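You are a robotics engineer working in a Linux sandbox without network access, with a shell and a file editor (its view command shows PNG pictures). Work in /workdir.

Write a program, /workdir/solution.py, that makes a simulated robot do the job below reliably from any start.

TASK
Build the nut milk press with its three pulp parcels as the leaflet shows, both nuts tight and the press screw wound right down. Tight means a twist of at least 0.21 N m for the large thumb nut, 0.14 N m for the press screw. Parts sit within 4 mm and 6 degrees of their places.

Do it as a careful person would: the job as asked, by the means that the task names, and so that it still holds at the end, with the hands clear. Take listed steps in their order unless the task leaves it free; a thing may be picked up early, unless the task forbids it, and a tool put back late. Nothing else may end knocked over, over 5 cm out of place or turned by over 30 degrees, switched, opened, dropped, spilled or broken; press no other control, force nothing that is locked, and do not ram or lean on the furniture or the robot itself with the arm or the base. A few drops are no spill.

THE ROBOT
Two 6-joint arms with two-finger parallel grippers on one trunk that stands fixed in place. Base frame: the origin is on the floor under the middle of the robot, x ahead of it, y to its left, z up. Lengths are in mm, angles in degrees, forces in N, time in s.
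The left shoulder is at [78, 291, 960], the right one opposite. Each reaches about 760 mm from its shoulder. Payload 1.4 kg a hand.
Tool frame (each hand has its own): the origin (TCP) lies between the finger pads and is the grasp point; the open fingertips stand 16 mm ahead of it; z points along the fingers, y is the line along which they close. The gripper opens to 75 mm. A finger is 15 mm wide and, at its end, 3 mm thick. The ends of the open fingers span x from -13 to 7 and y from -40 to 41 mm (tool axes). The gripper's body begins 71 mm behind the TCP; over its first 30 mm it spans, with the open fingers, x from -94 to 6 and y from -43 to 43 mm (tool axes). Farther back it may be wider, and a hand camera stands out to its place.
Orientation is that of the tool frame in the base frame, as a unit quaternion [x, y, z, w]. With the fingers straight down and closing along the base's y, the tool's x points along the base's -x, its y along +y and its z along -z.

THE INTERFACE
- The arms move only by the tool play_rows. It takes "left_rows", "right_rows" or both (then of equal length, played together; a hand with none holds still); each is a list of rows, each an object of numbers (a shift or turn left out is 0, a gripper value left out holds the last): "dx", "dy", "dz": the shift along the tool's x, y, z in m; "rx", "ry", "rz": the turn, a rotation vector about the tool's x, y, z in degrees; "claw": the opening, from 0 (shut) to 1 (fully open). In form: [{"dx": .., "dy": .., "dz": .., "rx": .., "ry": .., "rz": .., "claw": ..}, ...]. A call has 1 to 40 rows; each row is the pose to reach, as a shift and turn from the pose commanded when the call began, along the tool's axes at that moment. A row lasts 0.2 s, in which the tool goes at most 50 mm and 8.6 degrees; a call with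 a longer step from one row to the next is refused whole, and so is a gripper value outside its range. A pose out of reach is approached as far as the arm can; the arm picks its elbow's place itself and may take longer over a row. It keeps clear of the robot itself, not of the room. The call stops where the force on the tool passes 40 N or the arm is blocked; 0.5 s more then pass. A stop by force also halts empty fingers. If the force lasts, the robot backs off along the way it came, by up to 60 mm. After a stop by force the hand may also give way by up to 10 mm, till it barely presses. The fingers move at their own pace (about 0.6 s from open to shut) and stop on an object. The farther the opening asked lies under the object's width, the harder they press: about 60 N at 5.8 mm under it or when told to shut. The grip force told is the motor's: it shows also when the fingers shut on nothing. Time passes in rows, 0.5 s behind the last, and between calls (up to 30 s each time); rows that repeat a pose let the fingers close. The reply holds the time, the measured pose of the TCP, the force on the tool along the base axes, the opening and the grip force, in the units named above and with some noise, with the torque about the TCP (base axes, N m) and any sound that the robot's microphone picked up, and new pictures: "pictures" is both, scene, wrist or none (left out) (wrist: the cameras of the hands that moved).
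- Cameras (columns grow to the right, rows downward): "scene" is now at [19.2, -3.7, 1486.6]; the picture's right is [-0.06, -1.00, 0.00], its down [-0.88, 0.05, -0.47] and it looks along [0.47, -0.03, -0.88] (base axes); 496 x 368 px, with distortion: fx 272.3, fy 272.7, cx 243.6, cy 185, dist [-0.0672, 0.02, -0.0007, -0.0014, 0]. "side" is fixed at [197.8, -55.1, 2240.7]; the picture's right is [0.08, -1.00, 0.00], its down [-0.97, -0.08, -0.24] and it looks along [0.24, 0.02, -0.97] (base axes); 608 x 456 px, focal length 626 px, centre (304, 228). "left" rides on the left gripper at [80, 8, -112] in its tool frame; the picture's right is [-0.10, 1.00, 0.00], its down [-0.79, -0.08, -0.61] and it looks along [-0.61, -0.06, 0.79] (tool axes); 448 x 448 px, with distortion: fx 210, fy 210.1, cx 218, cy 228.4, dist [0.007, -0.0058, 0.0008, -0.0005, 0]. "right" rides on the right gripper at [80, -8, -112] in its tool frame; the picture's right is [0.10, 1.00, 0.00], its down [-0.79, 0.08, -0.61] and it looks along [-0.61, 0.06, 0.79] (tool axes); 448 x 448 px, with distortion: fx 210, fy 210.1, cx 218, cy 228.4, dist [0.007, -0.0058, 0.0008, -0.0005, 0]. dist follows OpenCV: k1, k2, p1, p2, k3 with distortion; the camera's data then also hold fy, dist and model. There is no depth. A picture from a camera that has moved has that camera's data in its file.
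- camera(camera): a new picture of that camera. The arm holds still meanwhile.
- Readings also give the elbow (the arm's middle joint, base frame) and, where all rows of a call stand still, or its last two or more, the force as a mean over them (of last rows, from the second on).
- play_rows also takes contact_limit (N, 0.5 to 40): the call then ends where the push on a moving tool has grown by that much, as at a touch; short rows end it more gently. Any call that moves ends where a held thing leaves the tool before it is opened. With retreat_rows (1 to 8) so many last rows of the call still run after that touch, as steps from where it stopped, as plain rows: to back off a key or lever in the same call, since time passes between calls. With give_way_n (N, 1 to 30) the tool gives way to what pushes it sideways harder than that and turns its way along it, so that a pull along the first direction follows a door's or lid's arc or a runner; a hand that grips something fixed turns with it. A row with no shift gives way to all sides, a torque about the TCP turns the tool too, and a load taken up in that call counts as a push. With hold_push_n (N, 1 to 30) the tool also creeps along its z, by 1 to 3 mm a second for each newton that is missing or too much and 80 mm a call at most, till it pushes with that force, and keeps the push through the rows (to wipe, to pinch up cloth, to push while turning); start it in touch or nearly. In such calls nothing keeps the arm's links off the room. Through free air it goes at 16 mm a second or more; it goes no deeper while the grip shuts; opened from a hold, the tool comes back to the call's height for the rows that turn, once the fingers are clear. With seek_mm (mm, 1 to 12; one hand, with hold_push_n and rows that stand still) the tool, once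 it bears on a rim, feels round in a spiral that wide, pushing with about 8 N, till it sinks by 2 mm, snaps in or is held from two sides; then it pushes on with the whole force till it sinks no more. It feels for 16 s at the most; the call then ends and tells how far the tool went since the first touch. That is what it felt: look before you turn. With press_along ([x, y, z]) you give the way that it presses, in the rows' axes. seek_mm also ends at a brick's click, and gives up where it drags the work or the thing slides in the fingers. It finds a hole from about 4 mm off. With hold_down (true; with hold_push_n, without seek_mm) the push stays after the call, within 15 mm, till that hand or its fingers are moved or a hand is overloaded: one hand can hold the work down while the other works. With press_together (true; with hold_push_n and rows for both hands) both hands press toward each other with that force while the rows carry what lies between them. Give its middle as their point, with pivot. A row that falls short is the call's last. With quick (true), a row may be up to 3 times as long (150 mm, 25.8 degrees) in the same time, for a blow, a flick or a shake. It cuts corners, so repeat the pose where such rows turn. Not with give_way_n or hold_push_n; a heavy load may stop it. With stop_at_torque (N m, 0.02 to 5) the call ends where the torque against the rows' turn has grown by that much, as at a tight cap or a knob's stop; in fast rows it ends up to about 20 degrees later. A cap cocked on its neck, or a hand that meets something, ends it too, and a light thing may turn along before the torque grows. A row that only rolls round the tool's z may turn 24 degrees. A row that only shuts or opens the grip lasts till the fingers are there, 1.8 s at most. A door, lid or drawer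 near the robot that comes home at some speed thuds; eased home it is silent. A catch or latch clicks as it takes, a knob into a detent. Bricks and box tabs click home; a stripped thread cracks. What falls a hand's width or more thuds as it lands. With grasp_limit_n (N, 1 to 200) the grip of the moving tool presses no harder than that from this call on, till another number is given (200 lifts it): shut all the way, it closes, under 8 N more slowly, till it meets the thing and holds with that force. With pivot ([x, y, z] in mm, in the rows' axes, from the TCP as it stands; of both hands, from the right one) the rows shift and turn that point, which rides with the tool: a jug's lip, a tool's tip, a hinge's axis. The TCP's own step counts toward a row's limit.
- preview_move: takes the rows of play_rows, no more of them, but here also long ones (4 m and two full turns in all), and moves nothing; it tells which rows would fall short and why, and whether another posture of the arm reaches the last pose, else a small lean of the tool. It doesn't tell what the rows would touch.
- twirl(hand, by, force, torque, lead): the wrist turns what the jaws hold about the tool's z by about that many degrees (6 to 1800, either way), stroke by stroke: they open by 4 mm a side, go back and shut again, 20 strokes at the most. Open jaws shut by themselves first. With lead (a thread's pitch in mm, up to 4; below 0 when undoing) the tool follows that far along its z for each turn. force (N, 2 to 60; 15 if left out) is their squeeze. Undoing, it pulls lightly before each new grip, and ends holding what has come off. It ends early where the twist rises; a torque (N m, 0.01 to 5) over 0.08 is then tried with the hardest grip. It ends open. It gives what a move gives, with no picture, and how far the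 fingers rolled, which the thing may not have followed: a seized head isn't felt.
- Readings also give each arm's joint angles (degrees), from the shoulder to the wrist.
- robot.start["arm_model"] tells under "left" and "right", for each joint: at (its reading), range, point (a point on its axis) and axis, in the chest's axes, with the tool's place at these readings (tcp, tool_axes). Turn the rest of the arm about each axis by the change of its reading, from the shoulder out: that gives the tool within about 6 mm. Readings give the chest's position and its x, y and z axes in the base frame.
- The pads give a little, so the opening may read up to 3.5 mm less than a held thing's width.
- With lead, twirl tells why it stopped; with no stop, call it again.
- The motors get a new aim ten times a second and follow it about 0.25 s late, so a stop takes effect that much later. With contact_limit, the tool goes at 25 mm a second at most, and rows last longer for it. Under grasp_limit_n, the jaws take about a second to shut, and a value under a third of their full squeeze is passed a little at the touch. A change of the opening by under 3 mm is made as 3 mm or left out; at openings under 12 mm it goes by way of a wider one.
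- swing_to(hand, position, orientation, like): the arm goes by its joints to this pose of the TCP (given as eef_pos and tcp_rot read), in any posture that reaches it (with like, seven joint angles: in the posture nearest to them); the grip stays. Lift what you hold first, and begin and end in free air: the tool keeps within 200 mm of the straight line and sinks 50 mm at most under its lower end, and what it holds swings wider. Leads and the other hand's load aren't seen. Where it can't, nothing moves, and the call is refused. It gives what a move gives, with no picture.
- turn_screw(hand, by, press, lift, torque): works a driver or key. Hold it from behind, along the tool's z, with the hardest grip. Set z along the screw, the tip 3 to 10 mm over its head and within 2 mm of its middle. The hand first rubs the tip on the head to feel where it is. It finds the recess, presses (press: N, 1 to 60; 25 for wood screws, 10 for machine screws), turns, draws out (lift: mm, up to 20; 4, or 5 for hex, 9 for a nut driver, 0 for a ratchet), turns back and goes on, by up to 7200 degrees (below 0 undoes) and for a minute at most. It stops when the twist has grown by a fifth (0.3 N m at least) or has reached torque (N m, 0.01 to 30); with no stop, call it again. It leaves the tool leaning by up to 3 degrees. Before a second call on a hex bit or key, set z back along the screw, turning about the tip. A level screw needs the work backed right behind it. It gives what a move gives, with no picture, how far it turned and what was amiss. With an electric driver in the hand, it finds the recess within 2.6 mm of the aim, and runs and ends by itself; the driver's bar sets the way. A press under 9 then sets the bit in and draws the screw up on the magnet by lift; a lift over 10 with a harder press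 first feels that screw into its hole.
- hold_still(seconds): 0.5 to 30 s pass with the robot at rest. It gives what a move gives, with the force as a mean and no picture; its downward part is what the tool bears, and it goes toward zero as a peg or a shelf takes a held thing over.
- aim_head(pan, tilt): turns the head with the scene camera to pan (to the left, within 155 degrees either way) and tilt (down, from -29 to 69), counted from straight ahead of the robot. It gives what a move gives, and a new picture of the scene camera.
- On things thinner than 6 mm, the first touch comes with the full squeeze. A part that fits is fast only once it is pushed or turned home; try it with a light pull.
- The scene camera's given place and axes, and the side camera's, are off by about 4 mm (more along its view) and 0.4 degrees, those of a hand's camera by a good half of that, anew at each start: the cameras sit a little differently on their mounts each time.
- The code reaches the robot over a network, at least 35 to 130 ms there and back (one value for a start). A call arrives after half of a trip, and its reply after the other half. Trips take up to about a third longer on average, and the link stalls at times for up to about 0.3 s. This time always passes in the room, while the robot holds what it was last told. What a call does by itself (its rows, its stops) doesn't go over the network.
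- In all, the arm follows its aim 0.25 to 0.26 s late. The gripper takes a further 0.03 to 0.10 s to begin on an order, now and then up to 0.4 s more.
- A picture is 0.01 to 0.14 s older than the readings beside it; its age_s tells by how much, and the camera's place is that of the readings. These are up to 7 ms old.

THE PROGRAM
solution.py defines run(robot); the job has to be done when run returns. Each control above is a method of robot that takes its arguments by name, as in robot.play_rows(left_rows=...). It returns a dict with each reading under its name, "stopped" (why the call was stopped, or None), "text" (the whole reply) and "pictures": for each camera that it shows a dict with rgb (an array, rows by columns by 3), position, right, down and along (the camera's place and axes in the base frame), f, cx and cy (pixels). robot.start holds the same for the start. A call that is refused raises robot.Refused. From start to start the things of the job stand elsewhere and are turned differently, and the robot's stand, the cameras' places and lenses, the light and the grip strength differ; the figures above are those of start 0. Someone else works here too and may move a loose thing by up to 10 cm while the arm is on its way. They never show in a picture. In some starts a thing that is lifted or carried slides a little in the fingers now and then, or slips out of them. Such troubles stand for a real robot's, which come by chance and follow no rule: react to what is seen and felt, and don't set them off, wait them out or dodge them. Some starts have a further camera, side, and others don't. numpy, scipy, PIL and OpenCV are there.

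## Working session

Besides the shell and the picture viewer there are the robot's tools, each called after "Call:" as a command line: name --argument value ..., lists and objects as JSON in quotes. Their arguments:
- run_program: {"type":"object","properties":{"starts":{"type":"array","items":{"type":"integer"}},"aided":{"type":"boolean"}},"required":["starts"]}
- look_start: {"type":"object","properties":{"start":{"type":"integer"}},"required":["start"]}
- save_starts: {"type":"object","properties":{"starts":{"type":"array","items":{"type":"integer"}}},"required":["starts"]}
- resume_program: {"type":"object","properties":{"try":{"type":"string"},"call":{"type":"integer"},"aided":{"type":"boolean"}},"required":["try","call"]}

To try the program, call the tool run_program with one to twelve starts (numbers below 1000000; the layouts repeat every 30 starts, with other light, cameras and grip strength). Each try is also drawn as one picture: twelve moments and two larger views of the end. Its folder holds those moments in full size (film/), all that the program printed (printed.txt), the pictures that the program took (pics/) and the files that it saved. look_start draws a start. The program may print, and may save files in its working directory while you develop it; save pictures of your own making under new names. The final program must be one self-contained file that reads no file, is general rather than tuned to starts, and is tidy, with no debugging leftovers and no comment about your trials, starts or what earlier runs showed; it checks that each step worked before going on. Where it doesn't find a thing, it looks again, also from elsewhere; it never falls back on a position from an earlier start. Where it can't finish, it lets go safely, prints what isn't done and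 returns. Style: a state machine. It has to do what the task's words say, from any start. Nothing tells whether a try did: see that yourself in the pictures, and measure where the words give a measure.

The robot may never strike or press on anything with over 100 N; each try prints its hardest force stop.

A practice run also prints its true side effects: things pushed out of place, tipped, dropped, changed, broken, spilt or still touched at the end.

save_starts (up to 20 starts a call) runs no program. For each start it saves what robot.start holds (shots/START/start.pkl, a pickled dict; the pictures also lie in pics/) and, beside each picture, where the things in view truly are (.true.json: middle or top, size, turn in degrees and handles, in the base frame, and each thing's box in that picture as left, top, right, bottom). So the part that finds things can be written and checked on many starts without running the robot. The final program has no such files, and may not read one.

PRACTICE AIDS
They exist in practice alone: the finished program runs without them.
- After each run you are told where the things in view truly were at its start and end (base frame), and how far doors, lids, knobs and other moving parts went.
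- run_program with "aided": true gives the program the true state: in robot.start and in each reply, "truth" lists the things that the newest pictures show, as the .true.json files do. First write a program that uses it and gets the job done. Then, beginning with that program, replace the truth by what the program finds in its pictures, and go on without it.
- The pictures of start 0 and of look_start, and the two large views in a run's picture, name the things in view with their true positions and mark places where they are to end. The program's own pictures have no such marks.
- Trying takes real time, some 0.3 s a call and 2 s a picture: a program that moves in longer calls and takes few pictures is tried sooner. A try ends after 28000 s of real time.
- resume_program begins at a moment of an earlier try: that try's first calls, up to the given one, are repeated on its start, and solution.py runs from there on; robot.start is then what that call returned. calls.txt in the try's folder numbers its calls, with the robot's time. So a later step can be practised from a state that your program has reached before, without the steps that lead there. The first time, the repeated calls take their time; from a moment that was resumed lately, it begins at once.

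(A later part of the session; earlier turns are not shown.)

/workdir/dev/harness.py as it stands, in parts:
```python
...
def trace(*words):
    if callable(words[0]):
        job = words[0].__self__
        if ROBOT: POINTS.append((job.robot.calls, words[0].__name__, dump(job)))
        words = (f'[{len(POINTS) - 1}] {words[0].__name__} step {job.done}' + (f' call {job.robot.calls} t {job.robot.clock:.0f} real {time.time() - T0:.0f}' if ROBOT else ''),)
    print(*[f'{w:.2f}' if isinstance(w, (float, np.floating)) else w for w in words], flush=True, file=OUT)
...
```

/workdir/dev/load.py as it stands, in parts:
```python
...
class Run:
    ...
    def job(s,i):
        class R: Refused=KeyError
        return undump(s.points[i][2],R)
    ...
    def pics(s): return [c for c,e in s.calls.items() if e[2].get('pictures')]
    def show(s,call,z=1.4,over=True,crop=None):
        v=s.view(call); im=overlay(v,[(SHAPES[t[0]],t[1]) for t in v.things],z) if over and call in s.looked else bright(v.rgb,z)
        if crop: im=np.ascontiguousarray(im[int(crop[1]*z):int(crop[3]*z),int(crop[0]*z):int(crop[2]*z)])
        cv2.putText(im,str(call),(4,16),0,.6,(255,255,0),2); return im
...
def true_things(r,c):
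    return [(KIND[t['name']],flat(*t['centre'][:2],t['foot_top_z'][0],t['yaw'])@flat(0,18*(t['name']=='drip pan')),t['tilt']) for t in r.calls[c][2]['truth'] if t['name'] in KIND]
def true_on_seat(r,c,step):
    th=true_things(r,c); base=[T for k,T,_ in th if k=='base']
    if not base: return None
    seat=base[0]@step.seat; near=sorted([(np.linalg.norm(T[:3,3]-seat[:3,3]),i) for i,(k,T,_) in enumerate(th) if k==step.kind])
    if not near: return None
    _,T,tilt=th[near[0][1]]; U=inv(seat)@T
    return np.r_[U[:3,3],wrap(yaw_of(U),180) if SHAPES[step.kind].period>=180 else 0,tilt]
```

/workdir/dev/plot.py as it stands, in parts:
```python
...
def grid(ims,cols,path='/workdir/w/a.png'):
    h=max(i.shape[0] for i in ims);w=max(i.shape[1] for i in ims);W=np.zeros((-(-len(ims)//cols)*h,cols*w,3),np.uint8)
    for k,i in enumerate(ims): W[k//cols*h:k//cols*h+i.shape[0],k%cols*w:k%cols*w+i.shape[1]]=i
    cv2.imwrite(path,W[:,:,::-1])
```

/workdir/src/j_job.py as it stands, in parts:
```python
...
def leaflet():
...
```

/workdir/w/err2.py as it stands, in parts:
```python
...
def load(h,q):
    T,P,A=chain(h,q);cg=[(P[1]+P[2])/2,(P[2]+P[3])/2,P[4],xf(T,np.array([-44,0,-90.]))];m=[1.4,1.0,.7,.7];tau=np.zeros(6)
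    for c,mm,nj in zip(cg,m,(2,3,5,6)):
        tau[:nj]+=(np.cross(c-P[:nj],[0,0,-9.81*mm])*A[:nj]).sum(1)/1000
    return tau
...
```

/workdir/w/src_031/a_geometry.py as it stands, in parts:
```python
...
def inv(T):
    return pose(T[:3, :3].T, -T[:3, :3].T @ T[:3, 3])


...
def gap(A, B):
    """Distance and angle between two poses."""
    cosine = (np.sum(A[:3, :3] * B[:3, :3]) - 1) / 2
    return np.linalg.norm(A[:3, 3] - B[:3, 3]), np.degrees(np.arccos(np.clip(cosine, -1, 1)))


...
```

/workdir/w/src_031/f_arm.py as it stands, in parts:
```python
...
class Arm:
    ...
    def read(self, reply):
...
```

```bash
cd /workdir; export OMP_NUM_THREADS=1 OPENBLAS_NUM_THREADS=1; python - <<'EOF'
exec(open('/workdir/dev/load.py').read())
r=Run('031_start150'); last=None
for c,e in r.calls.items():
    for t in e[2].get('truth') or []:
        if t['name']=='press base':
            k=(t['tilt'],tuple(t['foot_top_z']),tuple(t['centre']))
            if k!=last: print(c,k,t['yaw'],end=' | ')
            last=k
print(r.job(20).world.near_edge)
EOF
grep -v "~" runs/031_start150/trace.txt | grep -B12 -A3 "blocked" | cut -c1-170
```

```text
1 (0, (740.0, 952.0), (607.0, 54.0, 846.0)) -89.0 | 130 (0, (740.0, 952.0), (606.0, 55.0, 846.0)) -89.0 | 134 (0, (740.0, 952.0), (606.0, 59.0, 846.0)) -89.0 | 135 (0, (740.0, 952.0), (606.0, 61.0, 846.0)) -89.0 | 138 (0, (740.0, 952.0), (602.0, 70.0, 846.0)) -86.0 | 139 (0, (740.0, 952.0), (601.0, 70.0, 846.0)) -86.0 | 142 (0, (740.0, 952.0), (601.0, 83.0, 846.0)) -86.0 | 146 (0, (740.0, 952.0), (601.0, 100.0, 846.0)) -86.0 | 147 (0, (740.0, 952.0), (601.0, 103.0, 846.0)) -86.0 | 150 (0, (740.0, 952.0), (597.0, 113.0, 846.0)) -84.0 | 154 (0, (740.0, 952.0), (596.0, 131.0, 846.0)) -84.0 | 155 (0, (740.0, 952.0), (596.0, 133.0, 846.0)) -84.0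 | 158 (0, (740.0, 952.0), (591.0, 146.0, 846.0)) -81.0 | 162 (0, (740.0, 952.0), (590.0, 165.0, 846.0)) -82.0 | 184 (0, (740.0, 952.0), (589.0, 177.0, 846.0)) -82.0 | 188 (0, (740.0, 952.0), (583.0, 191.0, 846.0)) -79.0 | 192 (0, (740.0, 952.0), (577.0, 203.0, 846.0)) -77.0 | 196 (0, (740.0, 952.0), (571.0, 217.0, 846.0)) -74.0 | 200 (0, (740.0, 952.0), (564.0, 231.0, 846.0)) -73.0 | 204 (0, (740.0, 952.0), (553.0, 239.0, 846.0)) -68.0 | 208 (0, (740.0, 952.0), (541.0, 248.0, 846.0)) -64.0 | 212 (0, (740.0, 952.0), (531.0, 265.0, 846.0)) -62.0 | 216 (0, (740.0, 952.0), (523.0, 277.0, 846.0)) -61.0 | 233 (0, (740.0, 952.0), (510.0, 284.0, 846.0)) -65.0 | 237 (0, (740.0, 952.0), (498.0, 290.0, 846.0)) -68.0 | 241 (0, (740.0, 952.0), (483.0, 317.0, 846.0)) -67.0 | 245 (0, (740.0, 952.0), (466.0, 324.0, 846.0)) -72.0 | 246 (0, (740.0, 952.0), (466.0, 325.0, 846.0)) -72.0 | 249 (0, (740.0, 952.0), (453.0, 323.0, 846.0)) -78.0 | 253 (0, (740.0, 952.0), (441.0, 330.0, 846.0)) -83.0 | 257 (0, (740.0, 952.0), (421.0, 334.0, 846.0)) -91.0 | 261 (1, (737.0, 955.0), (408.0, 329.0, 846.0)) -96.0 | 262 (1, (738.0, 955.0), (408.0, 329.0, 846.0)) -96.0 | 263 (1, (738.0, 954.0), (408.0, 329.0, 846.0)) -96.0 | 265 (0, (740.0, 952.0), (412.0, 310.0, 846.0)) -93.0 | 266 (0, (740.0, 952.0), (412.0, 309.0, 846.0)) -93.0 | 281 (1, (737.0, 953.0), (397.0, 309.0, 845.0)) -87.0 | 285 (1, (737.0, 953.0), (389.0, 333.0, 845.0)) -82.0 | 289 (1, (738.0, 952.0), (389.0, 333.0, 845.0)) -82.0 | 336 (1, (737.0, 953.0), (389.0, 333.0, 845.0)) -82.0 | 337 (1, (738.0, 952.0), (389.0, 333.0, 845.0)) -82.0 | 376 (1, (737.0, 953.0), (389.0, 333.0, 845.0)) -82.0 | 380 (1, (738.0, 952.0), (389.0, 333.0, 845.0)) -82.0 | 443 (1, (737.0, 953.0), (389.0, 333.0, 845.0)) -82.0 | 447 (1, (738.0, 952.0), (389.0, 333.0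, 845.0)) -82.0 | 1287 (1, (737.0, 953.0), (389.0, 333.0, 845.0)) -82.0 | 1288 (1, (737.0, 952.0), (389.0, 333.0, 845.0)) -82.0 | 1289 (1, (738.0, 952.0), (389.0, 333.0, 845.0)) -82.0 | 1298 (1, (737.0, 953.0), (389.0, 333.0, 845.0)) -82.0 | 1300 (1, (738.0, 952.0), (389.0, 333.0, 845.0)) -82.0 | 1309 (1, (737.0, 953.0), (389.0, 333.0, 845.0)) -82.0 | 1311 (1, (738.0, 952.0), (389.0, 333.0, 845.0)) -82.0 | 1320 (1, (737.0, 953.0), (389.0, 333.0, 845.0)) -82.0 | 1322 (1, (738.0, 952.0), (389.0, 333.0, 845.0)) -82.0 | 1341 (1, (737.0, 953.0), (389.0, 333.0, 845.0)) -82.0 | 1343 (1, (738.0, 952.0), (389.0, 333.0, 845.0)) -82.0 | 1448 (1, (737.0, 952.0), (389.0, 333.0, 845.0)) -82.0 | 1449 (1, (738.0, 952.0), (389.0, 333.0, 845.0)) -82.0 | 1480 (1, (737.0, 953.0), (389.0, 333.0, 845.0)) -82.0 | 1482 (1, (738.0, 952.0), (389.0, 333.0, 845.0)) -82.0 | 1490 (1, (737.0, 953.0), (389.0, 333.0, 845.0)) -82.0 | 1492 (1, (738.0, 952.0), (389.0, 333.0, 845.0)) -82.0 | 1500 (1, (737.0, 953.0), (389.0, 333.0, 845.0)) -82.0 | 1502 (1, (738.0, 952.0), (389.0, 333.0, 845.0)) -82.0 | 1521 (1, (737.0, 953.0), (389.0, 333.0, 845.0)) -82.0 | 1523 (1, (738.0, 952.0), (389.0, 333.0, 845.0)) -82.0 | 1551 (1, (737.0, 953.0), (389.0, 333.0, 845.0)) -82.0 | 1553 (1, (738.0, 952.0), (389.0, 333.0, 845.0)) -82.0 | 1562 (1, (737.0, 953.0), (388.0, 333.0, 845.0)) -82.0 | 1564 (1, (738.0, 952.0), (389.0, 333.0, 845.0)) -82.0 | 1580 (1, (737.0, 953.0), (389.0, 333.0, 845.0)) -82.0 | 1582 (1, (738.0, 952.0), (389.0, 333.0, 845.0)) -82.0 | 1583 (1, (737.0, 953.0), (389.0, 333.0, 845.0)) -82.0 | 1584 (1, (738.0, 952.0), (389.0, 333.0, 845.0)) -82.0 | 330.0
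[6] place_base step 0 call 122 t 186 real 183
   base [601.2  56.6] -88.92 378 [585.8 664.5]
   plan 0000000111111 [387.8 309.8] -90.28 []
   post 0 85 65 0 0.78 14.00
     tug 10.00 24j (3-0j) up 3.31 slip (-5+1j) 0.77 [2.9 0.  0.4] [601.7  59.3] -88.76
     tug 12.55 24j (5+2j) up 1.74 slip (-5+1j) 0.78 [ 0.  -0.3 -0.1] [600.8  63.9] -88.39
     tug 14.83 (-9+16j) (15+2j) up 0.15 slip (-5+1j) 0.76 [0.7 0.3 0.4] [596.2  74.3] -85.73
     tug 15.25 20j (13+0j) up 1.47 slip (-5+1j) 0.78 [-0.2 -1.4 -0.6] [595.3  87.3] -85.98
     tug 16.00 20j (19-0j) up 1.60 slip (-6+1j) 0.78 [ 0.1 -1.1 -0.3] [595.3 106.6] -85.96
     tug 16.00 (-9+16j) (14+2j) up -0.02 slip (-6+1j) 0.77 [0.1 0.4 0.2] [590.5 117.2] -83.54
     tug 16.00 20j (20-0j) up 1.68 slip (-6+0j) 0.78 [-0.  -1.3 -0.5] [590.1 137.4] -83.87
     tug 15.99 (-10+17j) (17+3j) up 0.29 slip (-6+0j) 0.77 [-0.3  0.4  0.2] [584.1 149.9] -81.23
Trouble: the left arm was stopped: stopped in row 10 (left hand): the arm was blocked; the commanded pose is now the measured one
[7] recover step 0 call 162 t 249 real 266
[8] search step 0 call 176 t 271 real 286
   missing []
```

View /workdir/runs/031_start150/film.png

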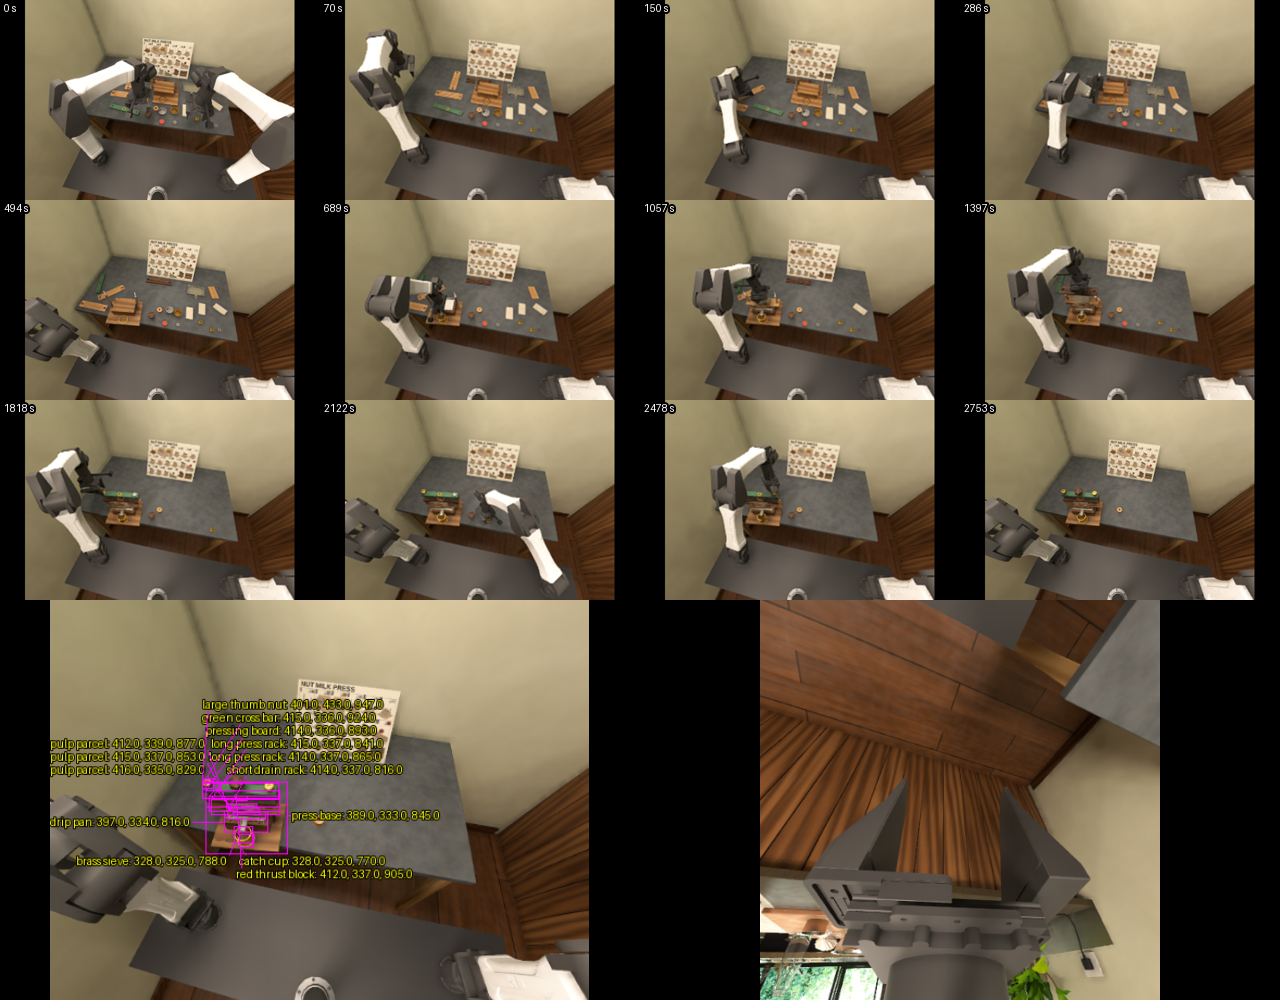

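```bash
cd /workdir; export OMP_NUM_THREADS=1 OPENBLAS_NUM_THREADS=1; grep -v "~" runs/031_start150/trace.txt | awk '/fit step 8/{p=1} /fetch step 9/{p=0} p' | cut -c1-170; cat > w/parcels.py <<'EOF'
exec(open('/workdir/dev/load.py').read())
import re
steps=leaflet()
for name in sys.argv[1:]:
    r=Run(name); line=name[4:]
    cs=[c for c,e in r.calls.items() if e[2].get('truth')]
    txt=open(r.dir+'/trace.txt').read()
    for k in (4,6,8):
        m=[x for x in re.finditer(r'advance step %d call (\d+)'%k,txt)]
        if not m: continue
        c0=int(m[-1].group(1)); seen=re.findall(r'lies \S+ \S+ \[([^\]]*)\] let go \[([^\]]*)\]',txt[:m[-1].start()])[-1]
        def tr(cc):
            for c in cc:
                o=true_on_seat(r,c,steps[k])
                if o is not None and np.linalg.norm(o[:3])<12: return o
            return np.full(5,np.nan)
        a=tr([c for c in cs if c<=c0][::-1][:5]); b=tr(cs[::-1][:60])
        s=[float(x) for x in seen[0].split()]; l=[float(x) for x in seen[1].split()]
        line+=' | go %4.1f %4.1f seen %4.1f %4.1f true %4.1f %4.1f end %4.1f %4.1f%s'%(*l[:2],*s,*a[:2],*b[:2],'*' if np.hypot(*b[:2])>3 else ' ')
    print(line)
EOF
python w/parcels.py $(ls runs | grep -E "031_|029_")
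```

```text
[58] fit step 8 call 839 t 1232 real 1263
     held 0.83 0.75 0.83 0.76 [-0.   0.   0.1  0.2 -0.1 -0. ]
     held 0.83 0.75 0.83 0.75 [ 0.2 -0.1 -0.7  0.   0.4 -0.1]
   hover 0.82 0.78 [-1.7  0.8  2.7 -0.3 -0.3  0.2]
     align 0.50
     held 0.83 0.76 0.83 0.76 [ 0.1  0.  -0.3  0.   0.2 -0.1]
   hover 0.83 0.79 [-0.4  1.   2.6 -0.3 -0.7  0.1]
     align 0.39
   lowered [-0.3 -0.5 -3.1 -1.3 -0.8  0.1]
     held 0.81 0.70 0.82 0.72 [ 0.4  0.2 -1.3 -0.4  0.9 -0.2]
   seen 0.80 [-0.5 -0.1 -1.8 -1.  -0.4  0.2] proud -0.98
[59] check step 8 call 859 t 1257 real 1309
   lies 0.85 0.79 [-2.  -0.1] let go [-1.8 -0.2 -0.4]
[60] advance step 8 call 861 t 1258 real 1311
Step 9 done: parcel
start138 | go -0.4 -0.4 seen  0.5 -0.4 true  1.7 -1.1 end  1.5  0.3  | go -0.9 -0.4 seen -1.4 -0.3 true -1.3 -0.2 end -1.6  1.2  | go -1.3 -0.4 seen -1.4 -0.4 true -0.5 -0.8 end -0.7  0.6 
start139 | go -0.4  1.1 seen  0.0  1.0 true  0.6  1.1 end  0.7  2.1  | go  0.9 -0.5 seen  0.6 -0.5 true  0.3 -0.8 end  0.4  0.2  | go  3.7 -0.3 seen  2.2 -0.6 true  2.4 -0.1 end  2.4 -0.1 
start140 | go -0.7  2.4 seen -0.7  2.5 true -0.9  1.3 end  0.2  2.1  | go  0.6  0.0 seen  0.3  0.1 true -0.2 -0.8 end  0.8 -0.9  | go -0.5  0.2 seen -0.4  0.2 true -1.2 -0.7 end -0.2 -0.8 
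start141 | go  0.2  1.0 seen  0.3  1.1 true -2.2  0.7 end -1.2  0.4  | go -0.3  0.3 seen -0.3  0.4 true -0.2  0.2 end -0.5 -0.8  | go -0.4  0.2 seen -0.6  0.2 true -0.2  0.2 end -0.2  0.2 
start142 | go -0.1  1.5 seen  0.3  1.5 true  0.6  1.3 end -0.2  2.4  | go -0.5 -0.3 seen -1.1 -0.2 true -1.7 -0.4 end -1.5  0.6  | go  0.4  0.7 seen  0.4  0.7 true  0.4  0.3 end  0.4  0.3 
start143 | go  0.5  1.1 seen  0.8  1.1 true  1.0  0.6 end  0.9  1.6  | go -0.4 -0.4 seen -0.9 -0.2 true -0.7 -0.7 end -0.9  0.3  | go  0.7 -0.9 seen  0.5 -0.9 true  0.2 -0.5 end  0.2 -0.5 
start144 | go  0.5  1.0 seen  1.1  0.9 true  1.5 -0.0 end  0.5  1.0  | go -0.7 -0.1 seen -0.1 -0.3 true -0.5 -1.0 end -0.5  0.0  | go -0.3 -0.0 seen -0.3 -0.1 true -0.5 -1.0 end -0.5  0.0 
start145 | go  1.0  0.7 seen  1.5  0.6 true  1.9  0.2 end  2.1  1.2  | go -8.7 -0.4 seen  1.3 -0.3 true  1.9  0.2 end  1.9  0.2  | go  0.1 -0.1 seen  0.4 -0.3 true  0.7 -0.6 end  0.7 -0.6 
start146 | go  1.9  1.8 seen  2.3  1.7 true  4.7  1.0 end  4.5  2.1* | go  1.0 -0.9 seen  1.6 -0.9 true  1.5 -2.1 end  1.4 -1.1  | go -0.7  0.1 seen -0.4  0.1 true -0.0 -0.5 end -0.8 -1.4 
start147
start148 | go  1.5 -0.2 seen  2.1 -0.2 true  2.7 -1.7 end  2.5  0.3  | go  1.4 -0.6 seen  1.3 -0.6 true  1.6 -0.8 end  1.5  0.2  | go  0.9 -0.6 seen  1.1 -0.7 true  0.7 -1.8 end  1.6 -0.8 
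start149 | go  0.7 -0.1 seen  0.6 -0.1 true  1.1 -0.3 end  0.7  1.1  | go  0.7 -0.0 seen  0.4 -0.0 true  0.3  0.2 end  0.7  1.1  | go -0.4 -0.0 seen -0.6  0.0 true -1.1 -0.2 end -0.6  0.6 
start150 | go  1.4  0.7 seen  1.5  0.7 true  2.1  1.0 end  1.8 -1.0  | go  0.1 -0.1 seen -0.3 -0.1 true -0.2 -0.7 end -0.3 -1.7  | go -1.8 -0.2 seen -2.0 -0.1 true -1.2 -0.6 end -2.7 -4.4*
start151 | go -0.6  1.5 seen -0.3  1.6 true -0.1  0.4 end  0.1  1.4  | go  1.1 -0.0 seen -0.1 -0.0 true -0.2 -0.5 end -0.1  0.4  | go  0.2  0.5 seen  0.2  0.4 true  0.9  0.3 end -0.1  0.4 
start152 | go -0.0  0.7 seen  0.5  0.6 true  0.4 -0.7 end  0.5  1.5  | go -0.2  0.2 seen -0.4  0.3 true -1.0 -0.2 end -1.3  0.8  | go -0.7 -0.9 seen -0.7 -1.0 true -1.5 -1.5 end -1.5 -1.5 
start153 | go  0.1  0.9 seen  0.6  0.9 true  1.0  0.1 end  1.0  1.1  | go -0.1  0.3 seen  0.5  0.3 true  1.0  0.1 end  1.0  0.1  | go  0.3 -0.6 seen  0.3 -0.6 true  1.1 -0.9 end  1.1 -0.9 
start154 | go -0.2  1.1 seen  0.2  1.0 true -0.1  0.2 end  0.0  1.2  | go  0.8 -1.0 seen  0.6 -1.0 true -0.2 -0.8 end -0.1  0.2  | go  1.0 -0.8 seen  0.8 -0.8 true  0.8 -0.9 end -0.2 -0.8 
start155 | go  0.7  1.5 seen  0.7  1.5 true  1.1  1.1 end  0.7  2.1  | go  1.3 -0.6 seen  1.0 -0.6 true  1.8 -1.0 end  1.3 -1.0  | go -1.2 -0.3 seen -0.7 -0.6 true -0.2 -0.7 end -0.7 -0.7 
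start156 | go -0.8  0.7 seen  0.1  0.6 true  0.5  1.1 end -0.5  1.2  | go  0.8 -0.5 seen  2.2 -0.8 true  1.4 -1.0 end  1.4 -0.0  | go  1.1 -0.6 seen  1.7 -0.7 true  1.4 -1.0 end  1.4 -0.0 
start157 | go -0.2  0.9 seen -0.1  0.9 true  0.4  0.2 end -0.4  1.3  | go  0.2 -0.0 seen -0.3 -0.1 true -0.6  0.3 end -0.4  1.3  | go -0.1  0.6 seen -0.2  0.7 true -0.6  0.3 end -0.6  0.3 
start158 | go -0.1 -0.9 seen -0.3 -0.9 true -0.9 -1.5 end -0.9 -1.5  | go -0.9  0.2 seen -1.9  0.5 true -2.7 -0.2 end -1.7 -0.4  | go  0.6 -0.3 seen  0.7 -0.3 true  0.3 -0.7 end  0.3 -0.7 
start159 | go -0.5  1.8 seen -0.6  1.8 true  0.4  1.2 end -0.1  2.5  | go  1.4 -0.5 seen  1.6 -0.4 true  2.4 -1.9 end  2.3  0.4  | go -0.5 -0.3 seen -0.6 -0.2 true -0.4 -0.7 end  0.0  0.2 
start160 | go  1.0 -1.2 seen  0.6 -1.2 true  0.6 -1.4 end  0.2 -2.4  | go -0.7 -0.3 seen -0.5 -0.4 true -0.4 -1.1 end -0.7 -2.0  | go -0.2  0.1 seen -0.4  0.1 true -0.0 -0.1 end -1.0  0.2 
start161 | go -1.0  1.8 seen -0.6  1.7 true -0.4  1.3 end -1.3  2.4  | go -0.1  0.0 seen  0.0  0.1 true -0.6  0.3 end -0.4  1.3  | go -0.5 -0.5 seen -0.6 -0.5 true -0.7 -0.7 end -0.7 -0.7 
```

```bash
cd /workdir; export OMP_NUM_THREADS=1 OPENBLAS_NUM_THREADS=1; python - <<'EOF'
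exec(open('/workdir/dev/load.py').read())
steps=leaflet()
for name,k,a,b in (('031_start150',8,850,1740),('029_start146',4,0,1000)):
    r=Run(name); last=None
    print(name)
    for c,e in r.calls.items():
        if a<c<b and e[2].get('truth'):
            o=true_on_seat(r,c,steps[k])
            if o is None or np.linalg.norm(o[:3])>25: continue
            if last is None or np.abs(o-last)[:3].max()>0.9: print(c,o.round(1),end=' | '); last=o
    print()
EOF
grep -v "~" runs/031_start150/trace.txt | awk '/fit step 9/{p=1} /fetch step 10/{p=0} p' | grep -v held | cut -c1-170;  grep -v "~" runs/029_start146/trace.txt | awk '/fit step 4/{p=1} /fetch step 5/{p=0} p' | cut -c1-170
```

```text
031_start150
851 [-1.1  0.4  6.   0.   1. ] | 852 [-1.2 -0.6  1.   0.   0. ] | 868 [-1.5 -2.5  1.  -1.   1. ] | 950 [-1.5 -2.5  0.  -2.   1. ] | 951 [-1.5 -2.5 -1.  -1.   2. ] | 953 [-1.5 -2.5  0.  -1.   1. ] | 954 [-2.3 -1.4  1.  -1.   1. ] | 982 [-1.5 -2.5  1.  -1.   1. ] | 985 [-1.3 -1.6  1.  -2.   1. ] | 986 [-1.5 -2.5  1.  -2.   1. ] | 1233 [-1.6 -3.5  1.  -2.   1. ] | 1244 [-2.6 -3.4  1.  -2.   1. ] | 1287 [-2.6 -3.4  2.  -2.   1. ] | 1289 [-2.6 -3.4  1.  -2.   1. ] | 1298 [-2.6 -3.4  2.  -2.   1. ] | 1300 [-2.6 -3.4  1.  -2.   1. ] | 1309 [-2.6 -3.4  2.  -2.   1. ] | 1311 [-2.6 -3.4  1.  -2.   1. ] | 1320 [-2.6 -3.4  2.  -2.   1. ] | 1322 [-2.6 -3.4  1.  -2.   1. ] | 1341 [-2.6 -3.4  2.  -2.   1. ] | 1343 [-2.6 -3.4  1.  -2.   1. ] | 1448 [-2.6 -3.4  2.  -2.   1. ] | 1449 [-2.6 -3.4  1.  -2.   1. ] | 1480 [-2.6 -3.4  2.  -2.   1. ] | 1482 [-2.6 -3.4  1.  -2.   1. ] | 1490 [-2.6 -3.4  2.  -2.   1. ] | 1492 [-2.6 -3.4  1.  -2.   1. ] | 1500 [-2.7 -4.4  2.  -2.   1. ] | 1502 [-2.6 -3.4  1.  -2.   1. ] | 1521 [-2.7 -4.4  2.  -2.   1. ] | 1523 [-2.6 -3.4  1.  -2.   1. ] | 1551 [-2.7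 -4.4  2.  -2.   1. ] | 1553 [-2.7 -4.4  1.  -2.   1. ] | 1562 [-2.6 -3.4  2.  -2.   1. ] | 1564 [-2.7 -4.4  1.  -2.   1. ] | 1580 [-2.7 -4.4  2.  -2.   1. ] | 1582 [-2.7 -4.4  1.  -2.   1. ] | 1583 [-2.7 -4.4  2.  -2.   1. ] | 1584 [-2.7 -4.4  1.  -2.   1. ] | 1615 [-2.6 -3.4  1.  -2.   1. ] | 1618 [-2.7 -4.4  1.  -2.   1. ] | 
029_start146
474 [-0.3  1.7 15.  -2.  11. ] | 475 [-0.7  0.8 14.  -2.  11. ] | 477 [ 1.8 -1.1  2.   0.  11. ] | 480 [ 3.4  0.4  2.   0.  11. ] | 481 [ 3.4  0.4  3.   0.  11. ] | 483 [ 5.7  0.7  3.   0.  11. ] | 484 [ 5.  2.  3.  0. 11.] | 485 [ 4.7  1.   3.   0.  11. ] | 486 [ 4.4  0.1  0.   0.  11. ] | 490 [ 4.7  1.   0.  -1.   0. ] | 547 [ 5.  2. -1. -1.  0.] | 550 [ 5.  2.  0. -1.  0.] | 668 [ 5.  2. -1. -1.  0.] | 671 [ 5.  2.  0. -1.  0.] | 
[65] fit step 9 call 923 t 1382 real 1470
   hover 0.79 0.85 [-0.3  1.4  3.4 -0.3 -0.2  0.1]
     align 0.98
   hover 0.79 0.85 [-0.7 -1.5  2.6 -0.8 -0.3  0.1]
     align 0.86
   lowered [ -0.1  -0.2 -13.1  -2.9  -0.3   0.1]
   seen 0.80 [  0.2   1.5 -11.5  -3.   -0.2  -0. ] proud -9.74
   hover 0.81 0.85 [-1.4  1.4  2.8 -0.6  0.2  0.2]
     align 0.34
   hover 0.81 0.81 [-0.3 -0.7  2.2 -0.8 -0.1 -0.1]
     align 0.15
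   lowered [ -0.1  -1.2 -14.2  -3.   -0.1  -0.1]
   seen 0.79 [ -0.5  -0.9 -13.7  -2.9   0.3  -0.2] proud -11.76
   down [-0.5  0.   1.2  0.3 -0.4  0.3]
[66] check step 9 call 957 t 1422 real 1545
   lies 0.79 0.66 [2.2 0. ] let go [-0.8  0.1  2.2]
   free 0.81 0.71 [0.8 0.1 1.6] 0.60 False
[67] advance step 9 call 959 t 1423 real 1547
Step 10 done: board
[31] fit step 4 call 472 t 646 real 968
     held 0.66 0.52 0.80 0.73 [-3.1 -0.3 -3.8 -0.3  8.1  0.2]
     held 0.82 0.73 0.82 0.73 [-0.2  0.1  0.4  0.3 -0.1  0. ]
   hover 0.81 0.79 [ 2.7  0.5  2.9 -0.1  0.1  0.3]
     align 0.59
     held 0.83 0.78 0.84 0.78 [-0.5  0.3  1.2  0.4 -0.6  0.2]
   hover 0.83 0.79 [ 0.8 -1.4  2.4 -0.7  0.5  0.3]
     align 0.17
   lowered [-0.1  0.5 -1.1 -0.1  0.8  0.3]
     held 0.82 0.74 0.83 0.76 [-0.3  0.1  0.6 -0.  -0.3  0.1]
   seen 0.82 [ 0.2 -0.  -0.5 -0.2  0.5  0.2] proud 0.02
[32] check step 4 call 493 t 671 real 1016
   lies 0.76 0.67 [2.3 1.7] let go [ 1.9  1.8 -1. ]
[33] advance step 4 call 495 t 672 real 1019
Step 5 done: parcel
```

```bash
cd /workdir; export OMP_NUM_THREADS=1 OPENBLAS_NUM_THREADS=1; python - <<'EOF'
exec(open('/workdir/dev/load.py').read())
r=Run('029_start146'); cs=[c for c in r.pics() if 472<c<497]; print(cs)
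ims=[r.show(cs[1],2.2,crop=(70,60,370,330)),r.show(cs[-2],2.2,crop=(70,60,370,330)),r.show(cs[-1],2.2,crop=(70,60,370,330)),r.show(cs[-1],2.2,False,crop=(70,60,370,330))]
grid(ims,2,'/workdir/w/a.png')
for c in cs:
    th=true_things(r,c); B=[T for k,T,_ in th if k=='base'][0]; L=r.looked[c][6]; Be=[t[1] for t in L if t[0]=='base'][0]
    o=''
    for kind in ('pan','short rack','parcel'):
        Tt=min([T for k,T,_ in th if k==kind],key=lambda T:gap(T,B)[0]); Te=min([t[1] for t in L if t[0]==kind],key=lambda T:gap(T,Be)[0])
        o+=f' {kind} true {(inv(B)@Tt)[:2,3].round(1)} est {(inv(Be)@Te)[:2,3].round(1)}'
    print(c,o)
EOF
```

```text
[476, 479, 482, 488, 495]
476  pan true [ 0.7 26.2] est [-0.2 27.2] short rack true [-0.4 26.6] est [-0.3 26.7] parcel true [-0.7 28.8] est [-3.3 31.5]
479  pan true [ 0.7 26.2] est [-0.3 27.3] short rack true [-0.4 26.6] est [-0.2 26.5] parcel true [ 1.8 26.9] est [-2.7 29.4]
482  pan true [ 0.7 26.2] est [-0.4 27.3] short rack true [-0.4 26.6] est [-0.2 26.5] parcel true [ 3.4 28.4] est [-0.8 31.4]
488  pan true [ 0.7 26.2] est [-0.4 27.3] short rack true [-0.4 26.6] est [-0.1 26.5] parcel true [ 4.4 28.1] est [-0.2 30.5]
495  pan true [ 0.7 26.2] est [-0.4 27.1] short rack true [ 0.2 25.3] est [-0. 26.] parcel true [ 4.7 29. ] est [ 1.9 29.8]
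```

View /workdir/w/a.png

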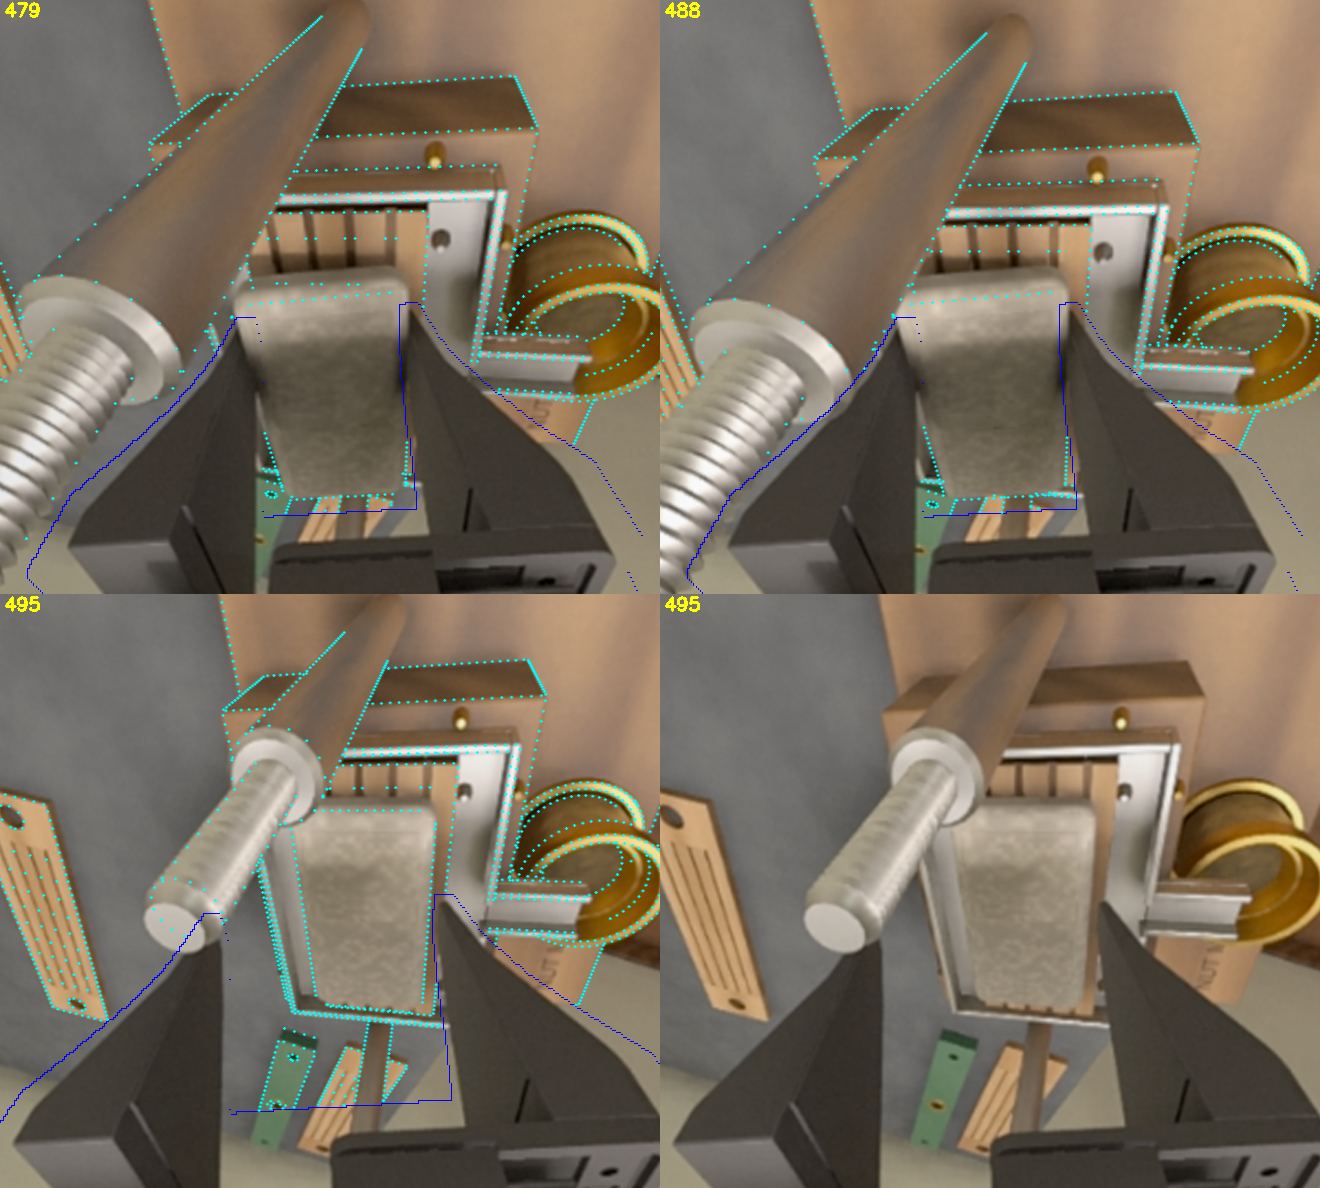

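```bash
cd /workdir; sed -n 1,94p src/c_shapes.py; sed -n 45,150p src/d_view.py
```

```text
# ------------------------------------------------------------------ shapes of the parts and of the hand

class Shape:
    """Boxes and upright tubes, with points along their edges. The origin is under the middle."""
    SPACING = 3.0

    def __init__(self, period=180.0, skin=0.25):
        self.period = period                      # the turn after which it looks the same; 0 if round
        self.skin = skin                          # how far its solids may stand out of its true surface
        self.boxes, self.tubes = [], []
        self.points, self.tangents = np.zeros((0, 3)), np.zeros((0, 3))
        self.walls = np.zeros(0)                  # for points at a wall's foot, the height of that wall
        self.curves = np.zeros((0, 4, 3))         # points in rounded parts: middle, axis, two radii that span the arc

    def add(self, points, tangents, wall):
        self.points, self.tangents = np.vstack([self.points, points]), np.vstack([self.tangents, tangents])
        self.walls = np.r_[self.walls, np.full(len(points), wall)]
        return self

    def line(self, a, b, wall=0, spacing=SPACING):
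        a, b = np.array(a, float), np.array(b, float)
        length = np.linalg.norm(b - a)
        n = max(2, int(length / spacing))
        return self.add(a + np.outer((np.arange(n) + 0.5) / n, b - a), np.tile((b - a) / length, (n, 1)), wall)

    def path(self, corners, z, wall=0):
        for a, b in zip(corners, corners[1:]):
            self.line((*a, z), (*b, z), wall)
        return self

    def loop(self, xy, z, wall=0):
        ahead = np.roll(xy, -1, axis=0) - np.roll(xy, 1, axis=0)
        return self.add(np.c_[xy, np.full(len(xy), z)], np.pad(ahead / np.linalg.norm(ahead, axis=1)[:, None], ((0, 0), (0, 1))), wall)

    def circle(self, x, y, z, radius, wall=0):
        a = np.linspace(0, 2 * np.pi, max(16, int(2 * np.pi * radius / self.SPACING)), endpoint=False)
        return self.loop((x, y) + radius * np.c_[np.cos(a), np.sin(a)], z, wall)

    def solid(self, *bounds):
        self.boxes.append(np.array(bounds, float).reshape(3, 2))
        return self

    def box(self, y, length, width, low, high, foot=True):
        corners = [(i * length / 2, y + j * width / 2) for i, j in ((-1, -1), (1, -1), (1, 1), (-1, 1))]
        for z in (high, low)[:1 + foot]:
            self.path(corners + corners[:1], z, high - z)
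        if high - low > 30:
            for corner in corners:
                self.line((*corner, low), (*corner, high))
        return self.solid(-length / 2, length / 2, y - width / 2, y + width / 2, low, high)

    def rounded(self, a, b, first, second):
        """Part of a cylinder round the line from a to b, between two radii at right angles."""
        line = Shape().line(a, b)
        self.curves = np.vstack([self.curves, [(p, t, first, second) for p, t in zip(line.points, line.tangents)]])
        return self

    def cushion(self, length, width, height, radius, shade):
        """A box with rounded edges. Its outline is that of the lit part, above the height shade."""
        half, middle = np.diag([length, width, height - shade]) / 2 - radius * np.eye(3), np.array([0, 0, (height + shade) / 2])
        for axis, first, second in ((0, 1, 2), (1, 2, 0), (2, 0, 1)):
            for i, j in ((-1, -1), (-1, 1), (1, -1), (1, 1)):
                corner = middle + i * half[first] + j * half[second]
                self.rounded(corner - half[axis], corner + half[axis], i * radius * np.eye(3)[first], j * radius * np.eye(3)[second])
        return self.solid(-length / 2, length / 2, -width / 2, width / 2, 0, height)

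    def tube(self, x, y, inner, outer, low, high, foot=True, top=True):
        for radius, z, drawn in ((outer, high, top), (inner, high, top and inner), (outer, low, foot)):
            if drawn:
                self.circle(x, y, z, radius, high - z)
        for i, j in ((-1, -1), (-1, 1), (1, -1), (1, 1)) if high - low > 5 else ():
            self.rounded((x, y, low), (x, y, high), (i * outer, 0, 0), (0, j * outer, 0))
        self.tubes.append((x, y, inner, outer, low, high))
        return self

    def edges(self, eye):
        """Edge points, their directions and walls, with the outlines of the rounded parts as seen from eye."""
        middle, axis, first, second = self.curves.transpose(1, 0, 2)
        square = (first ** 2).sum(1)
        a, b = (((eye - middle) * radius).sum(1) / square for radius in (first, second))
        outlines, directions = [], []
        for side in (-1, 1):
            angle = np.arctan2(b, a) + side * np.arccos(np.minimum(1 / np.hypot(a, b), 1))
            on_arc = angle % (2 * np.pi) < np.pi / 2
            outlines.append((middle + np.cos(angle)[:, None] * first + np.sin(angle)[:, None] * second)[on_arc])
            directions.append(axis[on_arc])
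        points = np.vstack([self.points] + outlines)
        return points, np.vstack([self.tangents] + directions), np.pad(self.walls, (0, len(points) - len(self.walls)))

    def hides(self, eye, points):
        skin, rays = self.skin, points - eye
        rays[np.abs(rays) < 1e-9] = 1e-9
        uv = uv.astype(np.float32)
        return cv2.remap(self.smooth, uv[..., 0], uv[..., 1], cv2.INTER_LINEAR, borderMode=cv2.BORDER_REPLICATE)

    def edges_across(self, uv, normals, reach, masked=True):
        """Offsets and strengths (0 to 1) of the edges met along each normal, in steps of half a pixel."""
        steps = np.arange(-reach - 1, reach + 1.01, 0.5)
        line = uv[:, None] + steps[None, :, None] * normals[:, None]
        along = (normals[:, ::-1] * (-1, 1))[:, None]
        profile = sum(self.colours(line + k * along) for k in (-1, 0, 1)) / 3
        slope = np.linalg.norm(profile[:, 2:] - profile[:, :-2], axis=2)
        before, here, after = slope[:, :-2], slope[:, 1:-1], slope[:, 2:]
        peak = (here > before) & (here >= after)
        if masked:
            peak &= self.shows(line[:, 2:-2])
        offsets = steps[2:-2] + 0.25 * np.clip((before - after) / np.minimum(before + after - 2 * here, -1e-6), -1, 1)
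        faint = 0.36 * (profile[:, 2:-2].mean(2) + 10)
        return offsets, peak * here ** 2 / (here ** 2 + faint)


class Edges:
    """The edge points of one shape that a view should show."""

    def __init__(self, view, shape, T, blockers=(), masked=True):
        self.view, self.masked = view, masked
        local = inv(view.T) @ T
        points, tangents, walls = shape.edges(inv(local)[:3, 3])
        seen = apply(local, points)
        uv = view.project(seen)
        step = view.project(apply(local, points + 0.5 * tangents)) - uv
        length = np.linalg.norm(step, axis=1)
        scale = view.focal[0] / np.maximum(seen[:, 2], 1)
        self.scale = np.median(scale)
        keep = (seen[:, 2] > 25) & (length > 0.12 * scale) & (view.shows(uv) | (not masked))
        rise = view.project(seen + np.outer(walls, local[:3, 2])) - uv
        keep &= (walls == 0) | (np.abs(rise[:, 0] * step[:, 1] - rise[:, 1] * step[:, 0]) > 4.5 * length)
        keep &= np.arange(len(points)) % max(1, min(int(1.3 / self.scale), len(points) // 60)) == 0
        index = np.nonzero(keep)[0]
        for other, U in blockers:
            if len(index):
                index = index[~other.hides(apply(inv(U), view.T[:3, 3]), apply(inv(U) @ T, points[index]))]
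        self.index, self.points = index, points[index]
        self.normals = (step[index] / length[index, None])[:, ::-1] * (-1, 1)

    def __len__(self):
        return len(self.index)

    def linearise(self, local):
        """Pixels at this pose in the camera's frame, and how twists of the camera and of the shape move them."""
        seen = apply(local, self.points)
        n, z = self.normals * self.view.focal, seen[:, 2]
        pull = np.c_[n, -(n * seen[:, :2]).sum(1) / z] / z[:, None]
        own = pull @ local[:3, :3]
        return (self.view.project(seen), -np.c_[pull, np.radians(np.cross(seen, pull))],
                np.c_[own, np.radians(np.cross(self.points, own))])

    def match(self, uv, spread):
        """For each point, the offset to the picture's edge and the trust in it."""
        offsets, strength = self.view.edges_across(uv, self.normals, int(2.5 * spread) + 1, self.masked)
        weight = strength * np.exp(-0.5 * (offsets / spread) ** 2)
        total = weight.sum(1)
        return (weight * offsets).sum(1) / (total + 1e-9), total / (total + 0.15)


def best_shift(view, uv, normals, moves, covariance):
    """Grid search over the three directions that are least known, for the twist that lays points on edges."""
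    values, vectors = np.linalg.eigh(covariance)
    root = vectors * np.sqrt(np.maximum(values, 0))
    _, sizes, turn = np.linalg.svd(moves @ root, full_matrices=False)
    sizes = sizes[:3] / np.sqrt(len(uv))
    if sizes[0] < 0.7:
        return np.zeros(len(covariance))
    step = max(0.8, (np.prod(np.maximum(5 * sizes, 1)) / 6000) ** (1 / 3))
    grid = np.array(np.meshgrid(*[np.arange(-int(2.6 * s / step), int(2.6 * s / step) + 1) * step / max(s, 1e-6)
                                  for s in sizes])).reshape(3, -1).T
    twists = grid @ (root @ turn[:3].T).T
    some = slice(None, None, len(uv) // 400 + 1)
    shifts = twists @ moves[some].T
    reach = int(min(np.abs(shifts).max(), 70)) + 3
    _, strength = view.edges_across(uv[some], normals[some], reach)
    width = 2 * max(step, 1.0)
    nearness = cv2.dilate(strength.astype(np.float32), np.ones((1, 2 * int(width / 2) + 1)))
    nearness = cv2.GaussianBlur(nearness, (2 * int(2 * width) + 1, 1), width * 0.6)
    columns = np.clip(np.round(2 * (shifts + reach)), 0, nearness.shape[1] - 1).astype(int)
    score = nearness[np.arange(len(nearness)), columns].mean(1)
    return twists[np.argmax(score - 0.006 * (grid ** 2).sum(1))]


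def locate(view, standing, covariance):
    """The twist of the camera that lays the edges of standing things, given with their poses, on those in the picture."""
    def lines(turn):
        parts = [edges.linearise(inv(view.T @ twist(turn)) @ T) for edges, T in standing]
        return [part[0] for part in parts], np.vstack([part[1] for part in parts])

    found, normals = [], np.vstack([edges.normals for edges, _ in standing])
    for widening in (1, 4, 12, 30):
        uv, moves = lines(np.zeros(6))
        turn = best_shift(view, np.vstack(uv), normals, moves, covariance * widening)
        for spread in (4, 3, 2, 1.5, 1.2):
            uv, moves = lines(turn)
            offsets, trust = np.hstack([edges.match(each, spread) for (edges, _), each in zip(standing, uv)])
            weighted = moves.T * trust / spread ** 2
            turn = np.linalg.solve(np.linalg.inv(covariance * widening) + weighted @ moves, weighted @ (offsets + moves @ turn))
        found.append((trust.mean() - 0.002 * widening, turn))
        if trust.mean() > 0.76:
            break
    return max(found, key=lambda each: each[0])[1]
```

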